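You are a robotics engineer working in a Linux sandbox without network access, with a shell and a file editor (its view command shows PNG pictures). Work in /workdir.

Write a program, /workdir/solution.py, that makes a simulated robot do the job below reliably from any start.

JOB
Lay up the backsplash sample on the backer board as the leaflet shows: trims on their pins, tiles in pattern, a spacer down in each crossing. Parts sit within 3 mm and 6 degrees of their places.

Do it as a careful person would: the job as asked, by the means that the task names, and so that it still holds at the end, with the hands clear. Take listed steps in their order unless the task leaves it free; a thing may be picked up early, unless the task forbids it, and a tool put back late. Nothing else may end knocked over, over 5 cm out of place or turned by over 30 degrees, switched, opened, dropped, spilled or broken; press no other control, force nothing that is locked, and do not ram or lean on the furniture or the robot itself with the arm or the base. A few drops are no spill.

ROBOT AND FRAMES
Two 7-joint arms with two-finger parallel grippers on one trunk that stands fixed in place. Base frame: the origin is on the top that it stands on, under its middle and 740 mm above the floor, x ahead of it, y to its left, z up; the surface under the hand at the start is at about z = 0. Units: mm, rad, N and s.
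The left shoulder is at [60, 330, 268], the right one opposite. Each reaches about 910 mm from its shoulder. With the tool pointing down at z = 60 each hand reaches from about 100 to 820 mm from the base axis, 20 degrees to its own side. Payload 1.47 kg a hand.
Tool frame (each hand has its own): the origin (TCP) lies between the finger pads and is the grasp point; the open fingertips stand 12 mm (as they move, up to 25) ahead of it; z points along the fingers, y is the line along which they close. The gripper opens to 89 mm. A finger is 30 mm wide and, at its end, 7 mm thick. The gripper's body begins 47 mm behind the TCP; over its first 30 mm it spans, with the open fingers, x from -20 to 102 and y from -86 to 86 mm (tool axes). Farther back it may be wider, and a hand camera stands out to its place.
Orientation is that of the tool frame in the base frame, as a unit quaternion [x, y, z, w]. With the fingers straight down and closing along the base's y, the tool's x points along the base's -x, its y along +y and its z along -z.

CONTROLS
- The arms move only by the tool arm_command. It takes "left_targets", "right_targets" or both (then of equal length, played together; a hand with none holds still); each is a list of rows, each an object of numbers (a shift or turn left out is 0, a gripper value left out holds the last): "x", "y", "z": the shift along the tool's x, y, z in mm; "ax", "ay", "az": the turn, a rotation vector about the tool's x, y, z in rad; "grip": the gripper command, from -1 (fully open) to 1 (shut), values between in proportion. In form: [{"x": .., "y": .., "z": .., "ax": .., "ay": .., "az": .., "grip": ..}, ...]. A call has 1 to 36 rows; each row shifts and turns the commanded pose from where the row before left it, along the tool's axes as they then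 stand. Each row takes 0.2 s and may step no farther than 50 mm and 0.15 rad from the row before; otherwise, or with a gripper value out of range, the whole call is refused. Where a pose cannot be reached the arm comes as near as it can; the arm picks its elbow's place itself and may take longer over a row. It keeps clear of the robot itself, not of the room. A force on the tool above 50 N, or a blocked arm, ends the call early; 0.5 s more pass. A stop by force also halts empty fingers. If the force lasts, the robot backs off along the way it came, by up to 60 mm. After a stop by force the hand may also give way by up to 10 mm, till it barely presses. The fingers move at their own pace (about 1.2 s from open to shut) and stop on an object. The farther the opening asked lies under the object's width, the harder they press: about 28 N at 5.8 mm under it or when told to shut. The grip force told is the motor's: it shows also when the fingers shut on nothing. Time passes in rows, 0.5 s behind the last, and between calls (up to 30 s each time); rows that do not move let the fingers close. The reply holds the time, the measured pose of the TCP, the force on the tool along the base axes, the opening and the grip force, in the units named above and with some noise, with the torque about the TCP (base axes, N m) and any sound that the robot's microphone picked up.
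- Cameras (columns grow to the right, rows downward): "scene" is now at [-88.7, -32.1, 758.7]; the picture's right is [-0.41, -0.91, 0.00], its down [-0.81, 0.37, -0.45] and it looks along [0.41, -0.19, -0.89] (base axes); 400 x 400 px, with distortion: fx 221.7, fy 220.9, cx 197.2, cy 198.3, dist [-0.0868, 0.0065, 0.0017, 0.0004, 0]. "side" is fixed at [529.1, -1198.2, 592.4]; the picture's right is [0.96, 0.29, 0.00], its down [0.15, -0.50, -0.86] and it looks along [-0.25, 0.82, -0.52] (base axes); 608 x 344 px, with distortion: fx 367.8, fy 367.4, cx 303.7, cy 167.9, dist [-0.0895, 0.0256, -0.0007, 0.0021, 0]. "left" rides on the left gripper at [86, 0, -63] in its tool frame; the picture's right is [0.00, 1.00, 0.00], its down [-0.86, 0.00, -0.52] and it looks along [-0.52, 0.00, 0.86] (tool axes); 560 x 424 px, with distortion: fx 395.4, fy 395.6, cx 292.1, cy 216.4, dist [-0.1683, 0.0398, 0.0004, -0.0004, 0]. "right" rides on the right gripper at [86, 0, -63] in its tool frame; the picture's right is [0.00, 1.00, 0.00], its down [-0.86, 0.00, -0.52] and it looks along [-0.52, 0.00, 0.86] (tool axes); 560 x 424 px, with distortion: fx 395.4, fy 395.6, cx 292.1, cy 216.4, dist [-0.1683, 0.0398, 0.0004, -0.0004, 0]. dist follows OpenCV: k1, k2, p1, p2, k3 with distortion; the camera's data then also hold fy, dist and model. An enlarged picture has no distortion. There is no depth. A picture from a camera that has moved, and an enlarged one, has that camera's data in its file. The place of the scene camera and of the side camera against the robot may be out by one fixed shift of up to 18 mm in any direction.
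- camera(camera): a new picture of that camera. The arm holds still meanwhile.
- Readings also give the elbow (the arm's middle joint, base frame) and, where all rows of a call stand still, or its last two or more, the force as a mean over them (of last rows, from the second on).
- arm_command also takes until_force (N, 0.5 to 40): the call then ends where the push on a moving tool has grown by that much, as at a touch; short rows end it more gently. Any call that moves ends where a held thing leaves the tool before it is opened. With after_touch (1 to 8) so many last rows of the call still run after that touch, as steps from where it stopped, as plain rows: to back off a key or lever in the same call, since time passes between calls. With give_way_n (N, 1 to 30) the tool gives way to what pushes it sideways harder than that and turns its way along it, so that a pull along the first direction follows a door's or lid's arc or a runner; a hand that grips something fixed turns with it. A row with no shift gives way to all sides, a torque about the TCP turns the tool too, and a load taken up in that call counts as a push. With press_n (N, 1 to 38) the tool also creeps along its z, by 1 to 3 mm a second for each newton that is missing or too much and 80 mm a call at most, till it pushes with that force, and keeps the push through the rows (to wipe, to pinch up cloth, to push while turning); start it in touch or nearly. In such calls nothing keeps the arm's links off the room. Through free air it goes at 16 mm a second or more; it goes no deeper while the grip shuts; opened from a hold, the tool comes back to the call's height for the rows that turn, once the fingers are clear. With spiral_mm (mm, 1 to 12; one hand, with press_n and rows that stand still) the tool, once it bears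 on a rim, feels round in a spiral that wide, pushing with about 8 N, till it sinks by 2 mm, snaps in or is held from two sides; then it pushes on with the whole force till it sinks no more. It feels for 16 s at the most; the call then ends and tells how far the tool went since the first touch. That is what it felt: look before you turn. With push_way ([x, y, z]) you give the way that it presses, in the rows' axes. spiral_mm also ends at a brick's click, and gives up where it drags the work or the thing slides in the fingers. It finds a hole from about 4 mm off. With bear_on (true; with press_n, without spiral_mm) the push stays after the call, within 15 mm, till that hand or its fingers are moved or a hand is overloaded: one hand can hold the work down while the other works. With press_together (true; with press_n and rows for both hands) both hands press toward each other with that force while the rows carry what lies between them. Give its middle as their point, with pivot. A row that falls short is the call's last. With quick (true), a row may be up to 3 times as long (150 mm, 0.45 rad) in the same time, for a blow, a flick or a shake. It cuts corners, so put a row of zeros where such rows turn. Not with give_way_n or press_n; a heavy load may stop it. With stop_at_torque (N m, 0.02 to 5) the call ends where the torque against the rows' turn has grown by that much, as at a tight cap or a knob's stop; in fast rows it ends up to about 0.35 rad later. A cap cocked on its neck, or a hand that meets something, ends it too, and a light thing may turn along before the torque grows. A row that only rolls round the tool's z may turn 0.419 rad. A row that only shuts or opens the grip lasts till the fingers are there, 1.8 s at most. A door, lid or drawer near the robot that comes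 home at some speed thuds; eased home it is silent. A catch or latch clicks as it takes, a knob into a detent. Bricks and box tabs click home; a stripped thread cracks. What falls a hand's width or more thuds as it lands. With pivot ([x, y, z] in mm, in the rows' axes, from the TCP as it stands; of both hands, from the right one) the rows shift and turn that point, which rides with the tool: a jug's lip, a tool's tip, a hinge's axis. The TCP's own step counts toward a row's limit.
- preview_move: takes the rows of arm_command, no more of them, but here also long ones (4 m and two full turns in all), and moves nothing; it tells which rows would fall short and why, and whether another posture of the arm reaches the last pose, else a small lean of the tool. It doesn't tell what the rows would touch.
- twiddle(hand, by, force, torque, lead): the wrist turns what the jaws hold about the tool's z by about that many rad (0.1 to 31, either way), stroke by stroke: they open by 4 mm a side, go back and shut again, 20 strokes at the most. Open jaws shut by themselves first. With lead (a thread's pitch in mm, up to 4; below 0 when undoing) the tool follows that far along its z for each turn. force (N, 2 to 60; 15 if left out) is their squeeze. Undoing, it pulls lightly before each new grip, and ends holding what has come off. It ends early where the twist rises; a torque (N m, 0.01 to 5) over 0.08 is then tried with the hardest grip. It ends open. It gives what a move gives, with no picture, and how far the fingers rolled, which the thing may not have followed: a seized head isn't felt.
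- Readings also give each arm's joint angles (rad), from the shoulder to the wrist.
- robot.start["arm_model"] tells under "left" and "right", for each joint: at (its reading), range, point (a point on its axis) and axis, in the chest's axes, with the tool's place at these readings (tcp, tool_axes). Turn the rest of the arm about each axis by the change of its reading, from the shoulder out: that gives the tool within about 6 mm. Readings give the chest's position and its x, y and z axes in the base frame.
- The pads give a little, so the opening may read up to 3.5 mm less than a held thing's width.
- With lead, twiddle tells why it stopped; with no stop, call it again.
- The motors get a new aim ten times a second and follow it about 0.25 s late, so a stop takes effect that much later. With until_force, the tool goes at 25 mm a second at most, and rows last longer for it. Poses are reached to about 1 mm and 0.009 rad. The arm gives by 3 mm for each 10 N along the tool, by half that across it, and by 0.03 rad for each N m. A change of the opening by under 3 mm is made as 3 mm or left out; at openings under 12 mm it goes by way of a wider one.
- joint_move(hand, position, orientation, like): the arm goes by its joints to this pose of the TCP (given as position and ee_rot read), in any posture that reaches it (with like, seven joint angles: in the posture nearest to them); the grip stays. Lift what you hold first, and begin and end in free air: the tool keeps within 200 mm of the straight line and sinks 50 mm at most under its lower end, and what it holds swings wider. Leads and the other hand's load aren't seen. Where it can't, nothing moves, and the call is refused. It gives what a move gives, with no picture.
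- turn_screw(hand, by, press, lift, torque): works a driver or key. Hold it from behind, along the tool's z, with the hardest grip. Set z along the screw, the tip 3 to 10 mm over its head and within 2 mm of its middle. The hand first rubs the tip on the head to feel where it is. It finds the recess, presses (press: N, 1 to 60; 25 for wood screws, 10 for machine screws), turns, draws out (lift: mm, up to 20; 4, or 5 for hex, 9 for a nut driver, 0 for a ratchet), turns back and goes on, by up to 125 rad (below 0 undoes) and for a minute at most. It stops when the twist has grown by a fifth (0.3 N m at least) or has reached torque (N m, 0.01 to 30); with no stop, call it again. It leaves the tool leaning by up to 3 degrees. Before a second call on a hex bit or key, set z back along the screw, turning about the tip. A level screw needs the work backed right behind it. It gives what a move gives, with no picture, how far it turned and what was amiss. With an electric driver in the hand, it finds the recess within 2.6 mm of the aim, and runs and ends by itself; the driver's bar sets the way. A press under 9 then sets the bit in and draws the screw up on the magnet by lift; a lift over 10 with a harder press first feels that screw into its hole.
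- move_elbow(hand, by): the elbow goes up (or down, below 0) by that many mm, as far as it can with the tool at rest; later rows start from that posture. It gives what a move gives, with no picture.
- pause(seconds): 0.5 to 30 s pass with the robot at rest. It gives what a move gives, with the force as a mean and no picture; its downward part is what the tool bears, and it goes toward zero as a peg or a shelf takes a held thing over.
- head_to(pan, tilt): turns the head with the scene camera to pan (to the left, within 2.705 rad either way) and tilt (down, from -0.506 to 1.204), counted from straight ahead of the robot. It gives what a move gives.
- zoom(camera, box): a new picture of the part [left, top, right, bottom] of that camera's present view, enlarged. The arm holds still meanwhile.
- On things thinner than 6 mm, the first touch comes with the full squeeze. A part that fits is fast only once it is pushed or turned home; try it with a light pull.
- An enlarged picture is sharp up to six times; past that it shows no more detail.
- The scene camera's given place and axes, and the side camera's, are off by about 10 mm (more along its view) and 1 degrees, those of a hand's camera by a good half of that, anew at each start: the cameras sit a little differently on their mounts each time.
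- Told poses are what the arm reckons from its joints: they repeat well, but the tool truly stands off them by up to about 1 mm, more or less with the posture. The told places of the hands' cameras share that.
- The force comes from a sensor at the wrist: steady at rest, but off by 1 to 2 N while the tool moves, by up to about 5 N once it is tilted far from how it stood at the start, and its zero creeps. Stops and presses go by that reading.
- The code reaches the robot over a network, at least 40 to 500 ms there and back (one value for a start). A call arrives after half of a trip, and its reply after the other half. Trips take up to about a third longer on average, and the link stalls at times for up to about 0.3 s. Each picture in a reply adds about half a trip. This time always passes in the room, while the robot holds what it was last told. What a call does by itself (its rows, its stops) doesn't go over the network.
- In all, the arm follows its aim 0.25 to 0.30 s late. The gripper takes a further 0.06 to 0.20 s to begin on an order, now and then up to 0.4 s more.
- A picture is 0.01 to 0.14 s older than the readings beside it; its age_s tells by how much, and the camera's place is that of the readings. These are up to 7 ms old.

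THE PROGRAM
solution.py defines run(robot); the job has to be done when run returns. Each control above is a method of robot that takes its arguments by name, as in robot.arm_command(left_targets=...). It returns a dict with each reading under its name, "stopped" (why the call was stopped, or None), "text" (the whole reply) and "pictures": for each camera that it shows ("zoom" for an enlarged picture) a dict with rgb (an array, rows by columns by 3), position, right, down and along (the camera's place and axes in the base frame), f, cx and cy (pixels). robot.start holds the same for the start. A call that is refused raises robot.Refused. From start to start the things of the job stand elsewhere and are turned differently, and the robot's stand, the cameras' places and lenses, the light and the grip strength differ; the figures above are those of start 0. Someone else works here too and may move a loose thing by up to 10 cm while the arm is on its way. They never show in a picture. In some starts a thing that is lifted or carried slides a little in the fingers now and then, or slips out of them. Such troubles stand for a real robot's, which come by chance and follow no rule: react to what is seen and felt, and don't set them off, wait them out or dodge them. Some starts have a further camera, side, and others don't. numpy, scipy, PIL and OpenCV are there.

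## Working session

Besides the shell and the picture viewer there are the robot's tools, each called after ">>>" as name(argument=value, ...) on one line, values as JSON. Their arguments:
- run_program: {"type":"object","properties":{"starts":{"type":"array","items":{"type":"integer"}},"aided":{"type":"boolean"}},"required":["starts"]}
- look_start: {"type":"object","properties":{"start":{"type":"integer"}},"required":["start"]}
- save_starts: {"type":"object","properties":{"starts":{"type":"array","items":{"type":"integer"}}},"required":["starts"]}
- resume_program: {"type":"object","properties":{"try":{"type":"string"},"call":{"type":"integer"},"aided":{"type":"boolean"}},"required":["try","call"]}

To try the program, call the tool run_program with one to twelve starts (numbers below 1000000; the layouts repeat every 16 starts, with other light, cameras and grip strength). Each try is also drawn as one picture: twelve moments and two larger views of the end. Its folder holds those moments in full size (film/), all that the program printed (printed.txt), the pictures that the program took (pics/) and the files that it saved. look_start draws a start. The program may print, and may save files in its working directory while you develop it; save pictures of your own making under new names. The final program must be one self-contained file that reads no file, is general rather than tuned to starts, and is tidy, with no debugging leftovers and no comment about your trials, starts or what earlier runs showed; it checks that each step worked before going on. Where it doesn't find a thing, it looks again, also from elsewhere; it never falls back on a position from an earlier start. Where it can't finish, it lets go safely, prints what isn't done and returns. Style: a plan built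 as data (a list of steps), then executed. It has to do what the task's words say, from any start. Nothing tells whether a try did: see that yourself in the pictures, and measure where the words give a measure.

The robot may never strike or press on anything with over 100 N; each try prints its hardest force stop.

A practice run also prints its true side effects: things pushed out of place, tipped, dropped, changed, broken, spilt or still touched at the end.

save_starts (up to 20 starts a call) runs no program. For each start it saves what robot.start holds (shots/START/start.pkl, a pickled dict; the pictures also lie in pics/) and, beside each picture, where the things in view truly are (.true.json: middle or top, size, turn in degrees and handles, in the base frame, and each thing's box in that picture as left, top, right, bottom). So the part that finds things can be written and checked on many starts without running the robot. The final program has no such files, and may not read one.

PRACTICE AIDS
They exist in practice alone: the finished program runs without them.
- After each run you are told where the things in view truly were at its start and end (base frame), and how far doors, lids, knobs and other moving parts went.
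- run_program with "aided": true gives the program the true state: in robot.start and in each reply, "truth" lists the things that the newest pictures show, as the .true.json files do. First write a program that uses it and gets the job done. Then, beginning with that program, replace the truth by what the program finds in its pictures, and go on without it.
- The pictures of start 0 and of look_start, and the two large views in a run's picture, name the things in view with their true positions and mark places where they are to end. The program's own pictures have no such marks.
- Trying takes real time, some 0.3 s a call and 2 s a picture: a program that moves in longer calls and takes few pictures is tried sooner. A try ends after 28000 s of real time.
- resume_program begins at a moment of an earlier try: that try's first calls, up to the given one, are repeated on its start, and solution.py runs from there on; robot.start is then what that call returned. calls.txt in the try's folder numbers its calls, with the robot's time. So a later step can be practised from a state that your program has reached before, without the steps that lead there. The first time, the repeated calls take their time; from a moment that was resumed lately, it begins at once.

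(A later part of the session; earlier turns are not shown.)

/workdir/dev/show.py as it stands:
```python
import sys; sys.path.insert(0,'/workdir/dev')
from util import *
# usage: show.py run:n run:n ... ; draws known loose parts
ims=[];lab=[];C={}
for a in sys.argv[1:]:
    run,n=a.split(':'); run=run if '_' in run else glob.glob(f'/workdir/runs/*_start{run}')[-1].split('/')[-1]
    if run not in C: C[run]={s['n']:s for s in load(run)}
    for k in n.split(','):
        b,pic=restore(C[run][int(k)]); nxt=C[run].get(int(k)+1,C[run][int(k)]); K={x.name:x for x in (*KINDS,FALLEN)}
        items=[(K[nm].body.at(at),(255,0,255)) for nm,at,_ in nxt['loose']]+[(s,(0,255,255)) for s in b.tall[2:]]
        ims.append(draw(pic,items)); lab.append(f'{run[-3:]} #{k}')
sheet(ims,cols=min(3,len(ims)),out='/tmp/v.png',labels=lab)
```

```bash
cd /workdir && W=170 dev/L 022_start232 140 470 | head -130
```

```text
[ 146.5 c76] enter 48 routes -> right cost 2.5 (210.5,-673.0,100.0 y171.7) (210.5,-673.0,26.8 y171.7) (210.5,-673.0,71.8 y171.7) (310.6,-108.2,71.8 y178.9) (310.6,-108.2,
[ 146.5 c77] picture #24 right
[ 146.5 c77] note wanted (216.4,-674.1,0.0 y171.7) #24 green:4 white:5 blue :3 trim:2 space:6
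[ 147.7 c79] enter 24 routes -> right cost 2.5 (211.4,-673.4,100.0 y171.7) (211.4,-673.4,26.8 y171.7) (211.4,-673.4,71.8 y171.7) (310.6,-108.2,71.8 y178.9) (310.6,-108.2,
[ 148.8 c81] picture #25 right
[ 148.8 c81] note wanted (216.2,-673.9,0.0 y171.7) #25 green:4 white:5 blue :3 trim:2 space:6
[ 151.6 c82] feel_down by 28.0 short 0.1
[ 153.0 c83] pick_up trim (216.2,-673.9,0.0 y171.7) hold (5.0,0.0,26.8 y0.0) w 16.0
[ 164.3 c85] INJECT drop trim (-169.8,-1.5,53.9 y-90.0)
[ 166.5 c87] SETBACK the trim slipped out
[ 169.0 c89] enter 250 routes -> right cost -12.0 (287.8,-87.9,200.0 y150.0)
[ 169.0 c90] picture #26 right
[ 169.0 c90] note #26 green:4 white:5 blue :3 trim:1 space:6
[ 171.1 c91] enter 250 routes -> right cost -12.0 (287.8,2.1,200.0 y120.0)
[ 171.1 c92] picture #27 right
[ 171.1 c92] note #27 green:4 white:5 blue :3 trim:1 space:6
[ 173.5 c93] enter 246 routes -> right cost -11.9 (238.6,107.8,315.0 y120.0)
[ 173.5 c94] picture #28 right
[ 173.5 c94] measure ODD #28 fallen spacer (476.5,-200.2,0.0 y154.1)
[ 173.5 c94] note #28 green:4 white:5 blue :3 trim:1 space:6
[ 177.6 c95] enter 250 routes -> right cost -12.0 (238.6,-704.7,315.0 y-90.0)
[ 177.6 c96] picture #29 right
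[ 177.6 c96] note #29 green:4 white:5 blue :3 trim:1 space:6
[ 183.4 c98] enter 241 routes -> right cost -11.2 (113.6,-79.7,315.0 y0.0)
[ 183.4 c99] picture #30 right
[ 183.4 c99] note #30 green:4 white:5 blue :3 trim:1 space:6
[ 188.6 c100] enter 250 routes -> right cost -12.0 (551.1,-17.2,315.0 y120.0)
[ 188.6 c101] picture #31 right
[ 188.6 c101] note #31 green:4 white:5 blue :3 trim:1 space:6
[ 194.5 c102] enter 250 routes -> right cost -11.9 (488.6,-704.7,315.0 y180.0)
[ 194.5 c103] picture #32 right
[ 194.5 c103] note #32 green:4 white:5 blue :3 trim:1 space:6
[ 197.9 c104] enter 250 routes -> right cost -12.0 (-73.9,-700.8,315.0 y-150.0)
[ 197.9 c105] picture #33 right
[ 197.9 c105] note #33 green:4 white:5 blue :3 trim:1 space:6
[ 206.2 c108] enter 249 routes -> right cost -12.0 (426.1,111.7,315.0 y-90.0)
[ 206.2 c109] picture #34 right
[ 206.2 c109] note #34 green:4 white:5 blue :3 trim:1 space:6
[ 209.5 c110] enter 249 routes -> right cost -12.0 (676.1,-450.8,315.0 y-60.0)
[ 209.5 c111] picture #35 right
[ 209.5 c111] measure ODD #35 fallen spacer (467.2,-186.5,0.0 y138.3)
[ 209.5 c111] note #35 green:4 white:5 blue :3 trim:1 space:6
[ 213.1 c112] enter 249 routes -> right cost -11.5 (238.6,-138.3,315.0 y30.0)
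[ 213.1 c113] picture #36 right
[ 213.1 c113] note #36 green:4 white:5 blue :3 trim:1 space:6
[ 219.0 c115] enter 244 routes -> right cost -12.0 (238.6,-763.3,315.0 y60.0)
[ 219.0 c116] picture #37 right
[ 219.0 c116] note #37 green:4 white:5 blue :3 trim:1 space:6
[ 226.0 c118] enter 237 routes -> right cost -11.7 (113.6,118.2,315.0 y0.0)
[ 226.0 c119] picture #38 right
[ 226.0 c119] note #38 green:4 white:5 blue :3 trim:1 space:6
[ 231.5 c120] enter 249 routes -> right cost -10.9 (551.1,55.7,315.0 y180.0)
[ 231.5 c121] picture #39 right
[ 231.5 c121] note #39 green:4 white:5 blue :3 trim:1 space:6
[ 238.0 c124] enter 240 routes -> right cost -11.8 (-73.9,-569.3,315.0 y-90.0)
[ 238.0 c125] picture #40 right
[ 238.0 c125] note #40 green:4 white:5 blue :3 trim:1 space:6
[ 240.6 c126] enter 245 routes -> right cost -10.4 (51.1,-756.8,315.0 y-30.0)
[ 240.6 c127] picture #41 right
[ 240.6 c127] note #41 green:4 white:5 blue :3 trim:1 space:6
[ 243.9 c128] enter 241 routes -> right cost -10.8 (499.0,-745.8,315.0 y-90.0)
[ 243.9 c129] picture #42 right
[ 243.9 c129] note #42 green:4 white:5 blue :3 trim:1 space:6
[ 250.3 c131] enter 244 routes -> right cost -11.9 (174.6,26.5,220.5 y120.0)
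[ 250.3 c132] picture #43 right
[ 250.3 c132] note #43 green:4 white:5 blue :3 trim:1 space:6
[ 256.4 c134] enter 250 routes -> right cost -12.0 (268.1,-628.0,220.5 y-90.0)
[ 256.4 c135] picture #44 right
[ 256.4 c135] note #44 green:4 white:5 blue :3 trim:1 space:6
[ 263.9 c138] enter 248 routes -> right cost -11.8 (501.8,73.3,220.5 y120.0)
[ 263.9 c139] picture #45 right
[ 263.9 c139] note #45 green:4 white:5 blue :3 trim:1 space:6
[ 273.6 c143] enter 235 routes -> right cost -11.0 (-59.2,-581.2,220.5 y180.0)
[ 273.6 c144] picture #46 right
[ 273.6 c144] note #46 green:4 white:5 blue :3 trim:1 space:6
[ 277.2 c146] enter 232 routes -> right cost -11.6 (595.3,-674.7,220.5 y180.0)
[ 277.2 c147] picture #47 right
[ 277.2 c147] note #47 green:4 white:5 blue :3 trim:1 space:6
[ 280.1 c148] enter 219 routes -> right cost -10.7 (314.8,-394.2,220.5 y-90.0)
[ 280.1 c149] picture #48 right
[ 280.1 c149] note #48 green:4 white:5 blue :3 trim:1 space:6
[ 285.0 c151] enter 219 routes -> right cost -11.0 (268.1,260.3,220.5 y90.0)
[ 285.0 c152] picture #49 right
[ 285.0 c152] note #49 green:4 white:5 blue :3 trim:1 space:6
[ 292.5 c155] enter 225 routes -> right cost -10.5 (314.8,-721.5,220.5 y90.0)
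[ 292.5 c156] picture #50 right
[ 292.5 c156] note #50 green:4 white:5 blue :3 trim:1 space:6
[ 306.8 c159] enter 219 routes -> right cost -11.8 (-59.2,-160.5,220.5 y30.0) [cpu 6.15]
[ 306.8 c160] picture #51 right
[ 306.8 c160] note #51 green:4 white:5 blue :3 trim:1 space:6
[ 311.6 c162] enter 224 routes -> right cost -9.7 (81.1,120.0,220.5 y30.0)
[ 311.6 c163] picture #52 right
[ 311.6 c163] note #52 green:4 white:5 blue :3 trim:1 space:6
[ 326.6 c169] enter 231 routes -> left cost -12.0 (595.3,166.8,220.5 y-90.0)
[ 326.6 c170] picture #53 left
[ 326.6 c170] note #53 green:4 white:5 blue :3 trim:1 space:6
[ 331.5 c171] enter 185 routes -> left cost -12.0 (642.1,-20.2,220.5 y90.0)
[ 331.5 c172] picture #54 left
[ 331.5 c172] note #54 green:4 white:5 blue :3 trim:1 space:6
[ 344.2 c178] enter 196 routes -> right cost -12.0 (642.1,-487.7,220.5 y-60.0)
[ 344.2 c179] picture #55 right
[ 344.2 c179] note #55 green:4 white:5 blue :3 trim:1 space:6
[ 350.4 c182] enter 248 routes -> right cost -11.1 (34.3,-768.2,220.5 y0.0)
[ 350.4 c183] picture #56 right
[ 350.4 c183] note #56 green:4 white:5 blue :3 trim:1 space:6
[ 357.8 c187] enter 232 routes -> right cost -10.5 (645.6,-113.7,220.5 y60.0)
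[ 357.8 c188] picture #57 right
[ 357.8 c188] note #57 green:4 white:5 blue :3 trim:1 space:6
[ 363.4 c190] enter 226 routes -> right cost -11.4 (131.3,-113.7,220.5 y30.0)
[ 363.4 c191] picture #58 right
[ 363.4 c191] note #58 green:4 white:5 blue :3 trim:1 space:6
[ 371.1 c195] enter 24 routes -> right cost 2.7 (229.0,-760.5,100.0 y-2.1) (229.0,-760.5,26.8 y-2.1) (229.0,-760.5,71.8 y-2.1) (320.6,-108.4,71.8 y-1.1) (320.6,-108.4,53.
[ 371.1 c196] picture #59 right
[ 371.1 c196] note wanted (224.9,-759.0,0.0 y-2.1) #59 green:4 white:5 blue :3 trim:1 space:6
[ 373.0 c198] enter 24 routes -> right cost 2.7 (229.9,-759.2,100.0 y-2.1) (229.9,-759.2,26.8 y-2.1) (229.9,-759.2,71.8 y-2.1) (320.6,-108.4,71.8 y-1.1) (320.6,-108.4,53.
[ 374.0 c200] picture #60 right
[ 374.0 c200] note wanted (225.0,-759.0,0.0 y-2.0) #60 green:4 white:5 blue :3 trim:1 space:6
[ 376.7 c201] feel_down by 28.0 short 0.6
[ 377.9 c202] pick_up trim (225.0,-759.0,0.0 y-2.0) hold (5.0,0.0,27.4 y0.0) w 16.0
[ 386.7 c204] INJECT drop trim (-169.6,7.5,53.6 y90.0)
[ 389.0 c206] SETBACK dropped, but still held
[ 396.1 c208] feel_down by 25.4 short -0.1
[ 403.4 c213] enter 250 routes -> right cost -12.0 (340.2,-131.5,200.0 y-60.0)
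[ 403.4 c214] picture #61 right
[ 403.4 c214] note #61 green:4 white:5 blue :3 trim:1 space:6
[ 405.3 c215] enter 250 routes -> right cost -12.0 (430.2,-131.5,200.0 y-30.0)
[ 405.3 c216] picture #62 right
[ 405.3 c216] note #62 green:4 white:5 blue :3 trim:1 space:6
[ 407.7 c217] enter 246 routes -> right cost -11.7 (301.1,-142.2,315.0 y-60.0)
[ 407.7 c218] picture #63 right
```

```bash
cd /workdir && export OMP_NUM_THREADS=1; python3 dev/show.py 022_start232:26,27,48,61,62,63
```

```text
(no output)
```

View /tmp/v.png

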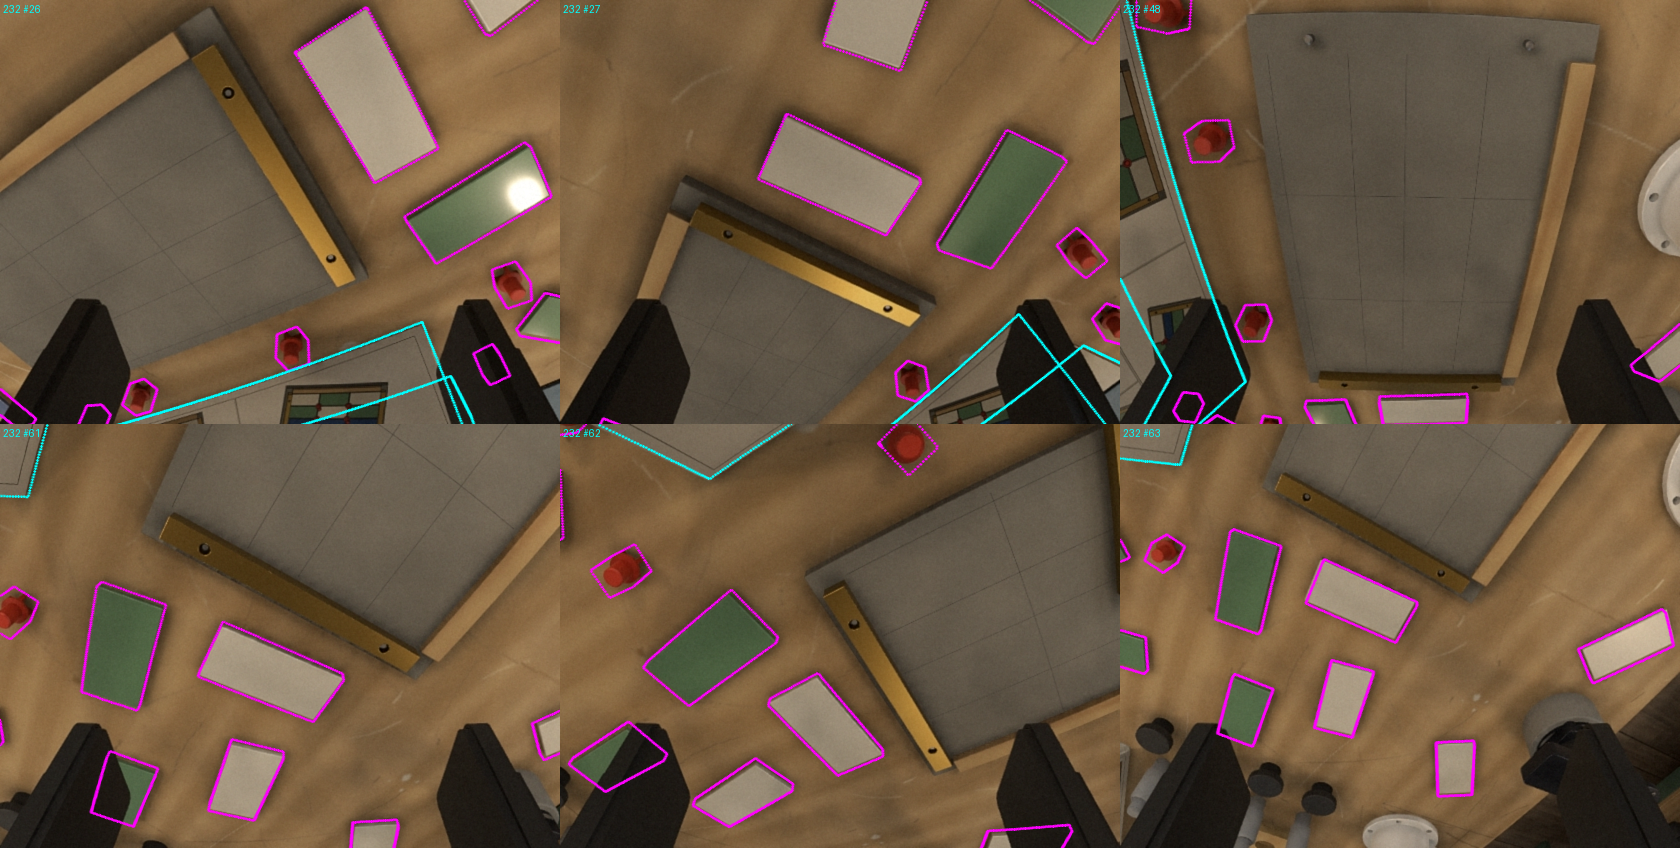

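```bash
cd /workdir && for s in 224 234 230; do echo "--- $s"; W=150 dev/L 022_start$s | grep -a "=====\|SETBACK\|DOUBT\|INJECT\|wanted\|drag " | cut -c1-140 | tail -n 60 | head -70; done
```

```text
--- 224
[ 110.6 c63] note wanted (390.8,-640.9,0.0 y172.4) #18 green:4 white:5 blue :3 trim:2 space:6
[ 112.8 c67] note wanted (390.6,-641.2,0.0 y172.4) #19 green:4 white:5 blue :3 trim:2 space:6
[ 119.6 c70] INJECT drop trim (213.8,107.3,72.0 y85.2)
[ 121.7 c72] SETBACK the trim slipped out
[ 131.3 c81] note wanted (465.7,-728.7,0.0 y164.6) #22 green:4 white:5 blue :3 trim:2 space:6
[ 133.3 c85] note wanted (465.8,-728.6,0.0 y164.5) #23 green:4 white:5 blue :3 trim:2 space:6
[ 146.5 c89] SETBACK the right hand did not get where it was sent
[ 344.4 c186] note wanted (402.1,-474.7,2.9 y173.5 tilt-15.4,0.4) #57 green:4 white:5 blue :3 trim:1 space:6
[ 346.8 c188] drag trim [-66.84 -20.78] (400.6,-485.2,41.0 y-172.0 tilt-14.8,4.3)
[ 353.7 c193] SETBACK the trim is not where it was
[ 573.1 c300] SETBACK the trim is not where it was
[ 842.2 c431] SETBACK the trim is not where it was
[1074.8 c545] SETBACK the trim is not where it was
[1300.6 c655] SETBACK the trim is not where it was
[1523.8 c764] note wanted (410.2,-461.1,9.6 y-0.8 tilt88.7,2.3) #224 green:4 white:5 blue :3 trim:1 space:6 [cpu 1.53]
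[1523.8 c764] SETBACK a trim lies otherwise than it seemed
[1779.8 c882] note wanted (401.1,-469.1,9.8 y-2.4 tilt22.6,-2.5) #260 green:4 white:5 blue :3 trim:1 space:6
[1787.7 c886] note wanted (414.6,-470.0,0.6 y-1.7 tilt47.7,0.3) #261 green:4 white:5 blue :3 trim:1 space:6
[1787.7 c886] SETBACK a trim lies otherwise than it seemed
[2008.6 c990] SETBACK the trim is not where it was
--- 234
[ 126.2 c59] note wanted (432.9,-387.6,0.0 y12.8) #19 green:4 white:5 blue :3 trim:2 space:6
[ 130.8 c63] note wanted (432.9,-387.8,0.0 y12.8) #20 green:4 white:5 blue :3 trim:2 space:6
[ 146.9 c67] INJECT drop trim (-169.3,7.6,54.4 y90.1)
[ 150.3 c69] SETBACK the trim slipped out
[ 445.4 c193] note wanted (222.1,-342.4,0.0 y178.7) #55 green:4 white:5 blue :3 trim:1 space:6
[ 450.1 c197] note wanted (221.9,-342.5,0.0 y178.8) #56 green:4 white:5 blue :3 trim:1 space:6
[ 459.9 c200] INJECT drop trim (417.0,149.7,71.6 y128.6)
[ 463.2 c202] SETBACK the trim slipped out
[ 781.4 c335] note wanted (432.5,-311.9,0.0 y34.2) #91 green:4 white:5 blue :3 trim:1 space:6
[ 786.2 c339] note wanted (432.4,-312.0,0.0 y34.1) #92 green:4 white:5 blue :3 trim:1 space:6
[ 854.5 c383] SETBACK the trim does not go down
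[1184.9 c515] note wanted (432.6,-312.1,0.0 y34.4) #137 green:4 white:5 blue :3 trim:1 space:6
[1189.5 c519] note wanted (432.0,-312.0,0.0 y34.3) #138 green:4 white:5 blue :3 trim:1 space:6
[1266.9 c569] SETBACK the trim does not go down
[1584.2 c697] SETBACK no trim can be brought to its place
[1589.0 c699] SETBACK the right hand did not get where it was sent
[1591.3 c700] SETBACK the right hand did not get where it was sent
[1880.5 c817] SETBACK no trim can be brought to its place
[2158.8 c935] SETBACK no trim can be brought to its place
[2437.2 c1053] SETBACK no trim can be brought to its place
[2736.2 c1176] SETBACK no trim can be brought to its place
[3022.8 c1292] SETBACK no trim can be brought to its place
--- 230
[ 887.4 c717] INJECT drop spacer (-53.8,-42.4,64.5 y-179.9)
[ 890.7 c719] SETBACK the spacer slipped out
[ 898.6 c726] doubtful_steps DOUBT [] [cpu 2.21]
[ 901.3 c729] note wanted (274.5,-128.7,12.0 y86.3) #166 green:0 white:0 blue :0 trim:0 space:5
[ 904.9 c733] note wanted (274.6,-128.6,12.0 y79.7) #167 green:0 white:0 blue :0 trim:0 space:5
[ 931.9 c752] lay ===== left spacer over row 1: (-54.8,-42.7,12.0 y0.5) misfit 0.52 [cpu 1.63]
[ 938.6 c757] note wanted (465.4,-280.1,0.0 y11.8) #172 green:0 white:0 blue :0 trim:0 space:4
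[ 940.9 c761] note wanted (465.5,-279.9,0.0 y11.7) #173 green:0 white:0 blue :0 trim:0 space:4
[ 972.4 c791] lay ===== right spacer over row 1: (55.1,-41.7,12.0 y1.8) misfit 0.98 [cpu 1.15]
[ 976.9 c796] note wanted (467.1,7.9,0.0 y-6.9) #180 green:0 white:0 blue :0 trim:0 space:3
[ 979.2 c800] note wanted (467.0,7.7,0.0 y-6.6) #181 green:0 white:0 blue :0 trim:0 space:3
[ 993.1 c810] lay ===== left spacer over row 2: (-52.4,10.5,12.0 y-0.3) misfit 1.16
[ 998.9 c815] note wanted (509.2,231.0,0.0 y-8.5) #184 green:0 white:0 blue :0 trim:0 space:2
[1002.0 c819] note wanted (509.0,230.9,0.0 y-8.2) #185 green:0 white:0 blue :0 trim:0 space:2
[1012.5 c822] INJECT drop spacer (-9.1,111.3,82.4 y88.1)
[1015.0 c824] SETBACK the spacer slipped out
[1029.9 c835] doubtful_steps DOUBT [] [cpu 3.68]
[1032.5 c838] note wanted (447.0,-173.1,0.0 y-12.4) #191 green:0 white:0 blue :0 trim:0 space:2
[1036.1 c842] SETBACK the spacer is not where it was
[1049.2 c851] doubtful_steps DOUBT [] [cpu 3.10]
[1055.5 c855] note wanted (446.8,-173.2,0.0 y72.5) #197 green:0 white:0 blue :0 trim:0 space:2
[1058.1 c859] SETBACK the spacer is not where it was
[1076.2 c869] doubtful_steps DOUBT [] [cpu 4.51]
[1083.5 c873] note wanted (223.2,-447.5,0.0 y24.9) #203 green:0 white:0 blue :0 trim:0 space:1
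[1085.8 c877] note wanted (223.1,-447.5,0.0 y25.4) #204 green:0 white:0 blue :0 trim:0 space:1
[1093.5 c880] INJECT drop spacer (106.9,-1.2,82.5 y6.8)
[1096.0 c882] SETBACK the spacer slipped out
[1107.0 c891] doubtful_steps DOUBT [] [cpu 3.02]
[1109.3 c894] note wanted (313.4,-288.6,21.0 y95.9) #209 green:0 white:0 blue :0 trim:0 space:1
[1111.7 c898] note wanted (313.2,-288.5,21.0 y96.1) #210 green:0 white:0 blue :0 trim:0 space:1
[1127.8 c909] lay ===== right spacer over row 2: (54.5,11.9,12.0 y1.4) misfit 0.55
[1137.3 c915] SETBACK the fallen spacer is not where it was
[1151.4 c924] doubtful_steps DOUBT [] [cpu 4.13]
[1157.0 c928] note wanted (423.0,-416.7,0.0 y43.6) #218 green:0 white:0 blue :0 trim:0 space:1
[1159.4 c932] note wanted (423.1,-417.0,0.0 y43.8) #219 green:0 white:0 blue :0 trim:0 space:1
[1174.6 c942] lay ===== left spacer over row 3: (-54.6,48.8,12.0 y-2.1) misfit 0.83
[1178.1 c946] note wanted (442.8,-172.3,0.0 y-75.0) #222 green:0 white:0 blue :0 trim:0 space:0
[1178.1 c946] SETBACK a fallen spacer lies otherwise than it seemed
[1186.1 c952] doubtful_steps DOUBT [] [cpu 2.89]
[1191.6 c955] SETBACK the fallen spacer is not where it was
[1207.2 c965] doubtful_steps DOUBT [] [cpu 4.08]
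[1210.6 c968] note wanted (446.4,-173.2,0.0 y-12.0) #232 green:0 white:0 blue :0 trim:0 space:1
[1214.0 c972] SETBACK the spacer is not where it was
[1231.2 c982] doubtful_steps DOUBT [] [cpu 3.90]
[1231.2 c982] SETBACK no spacer can be brought to its place
[1244.3 c990] doubtful_steps DOUBT [] [cpu 2.81]
[1249.0 c994] SETBACK the spacer is not where it was
[1259.1 c1002] doubtful_steps DOUBT [] [cpu 2.85]
[1265.9 c1006] SETBACK the spacer is not where it was
[1280.5 c1016] doubtful_steps DOUBT [] [cpu 3.71]
[1283.5 c1019] note wanted (447.2,-172.2,0.0 y85.9) #253 green:0 white:0 blue :0 trim:0 space:1
[1286.4 c1023] SETBACK the spacer is not where it was
[1303.6 c1033] doubtful_steps DOUBT [] [cpu 3.91]
[1309.5 c1037] note wanted (443.1,-172.8,0.0 y-72.9) #259 green:0 white:0 blue :0 trim:0 space:0
[1309.5 c1037] SETBACK a fallen spacer lies otherwise than it seemed
[1324.4 c1046] doubtful_steps DOUBT [] [cpu 3.98]
[1330.3 c1050] note wanted (442.6,-178.6,0.0 y75.3) #264 green:0 white:0 blue :0 trim:0 space:0
[1330.3 c1050] SETBACK a fallen spacer lies otherwise than it seemed
[1339.0 c1056] doubtful_steps DOUBT [] [cpu 2.98]
[1339.0 c1056] SETBACK no spacer can be brought to its place
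```

```bash
cd /workdir && export OMP_NUM_THREADS=1; python3 dev/show.py 022_start230:191,192,197,198,222,264 && cp /tmp/v.png /tmp/v1.png; python3 dev/show.py 022_start224:20,21,24,57,58,261 ; W=220 V=1 dev/L 022_start224 133 150
```

```text
[ 133.3 c84] . arm_c r 2 (470.4,-729.6,54.9 y-15.3) w 28.1 F [0.7, 0.4, -0.2] 
[ 133.3 c85] picture #23 right
[ 133.3 c85] note wanted (465.8,-728.6,0.0 y164.5) #23 green:4 white:5 blue :3 trim:2 space:6
[ 136.0 c86] . arm_c r 10 (470.7,-730.0,26.7 y-15.2) w 28.1 F [0.6, 0.4, -0.4] {'until_force': 5} 
[ 136.0 c86] feel_down by 28.0 short -0.1
[ 137.4 c87] . arm_c r 1 (470.7,-730.0,26.9 y-15.2) w 16.0 F [0.4, 0.4, -0.3] 
[ 137.4 c87] pick_up trim (465.8,-728.6,0.0 y164.5) hold (-5.0,-0.0,26.9 y180.0) w 16.0
[ 145.2 c88] . arm_c r 36 (289.4,-149.8,72.1 y-2.7) w 16.0 F [0.2, -0.2, -0.4] 
[ 146.5 c89] . arm_c r 5 (306.0,-110.1,71.6 y-1.5) w 8.6 F [0.8, 0.1, -0.3] STOP stopped in row 5 (right hand): the held thing left the tool; the commanded pose is now the measured one 
[ 146.5 c89] SETBACK the right hand did not get where it was sent
[ 147.3 c90] . arm_c r 1 (305.8,-110.1,99.7 y-1.4) w 8.6 F [0.4, 0.7, -0.4] 
[ 148.7 c91] . arm_c r 4 (325.7,-132.8,200.0 y-30.3) w 84.2 F [0.4, 0.3, -0.4] 
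[ 149.5 c92] . arm_c r 1 (325.7,-132.8,199.9 y-30.1) w 88.9 F [0.5, 0.4, -0.7] 
[ 149.5 c92] enter 250 routes -> right cost -11.9 (326.0,-133.4,200.0 y-30.0)
[ 149.5 c93] picture #24 right
[ 149.5 c93] note #24 green:4 white:5 blue :3 trim:1 space:6
```

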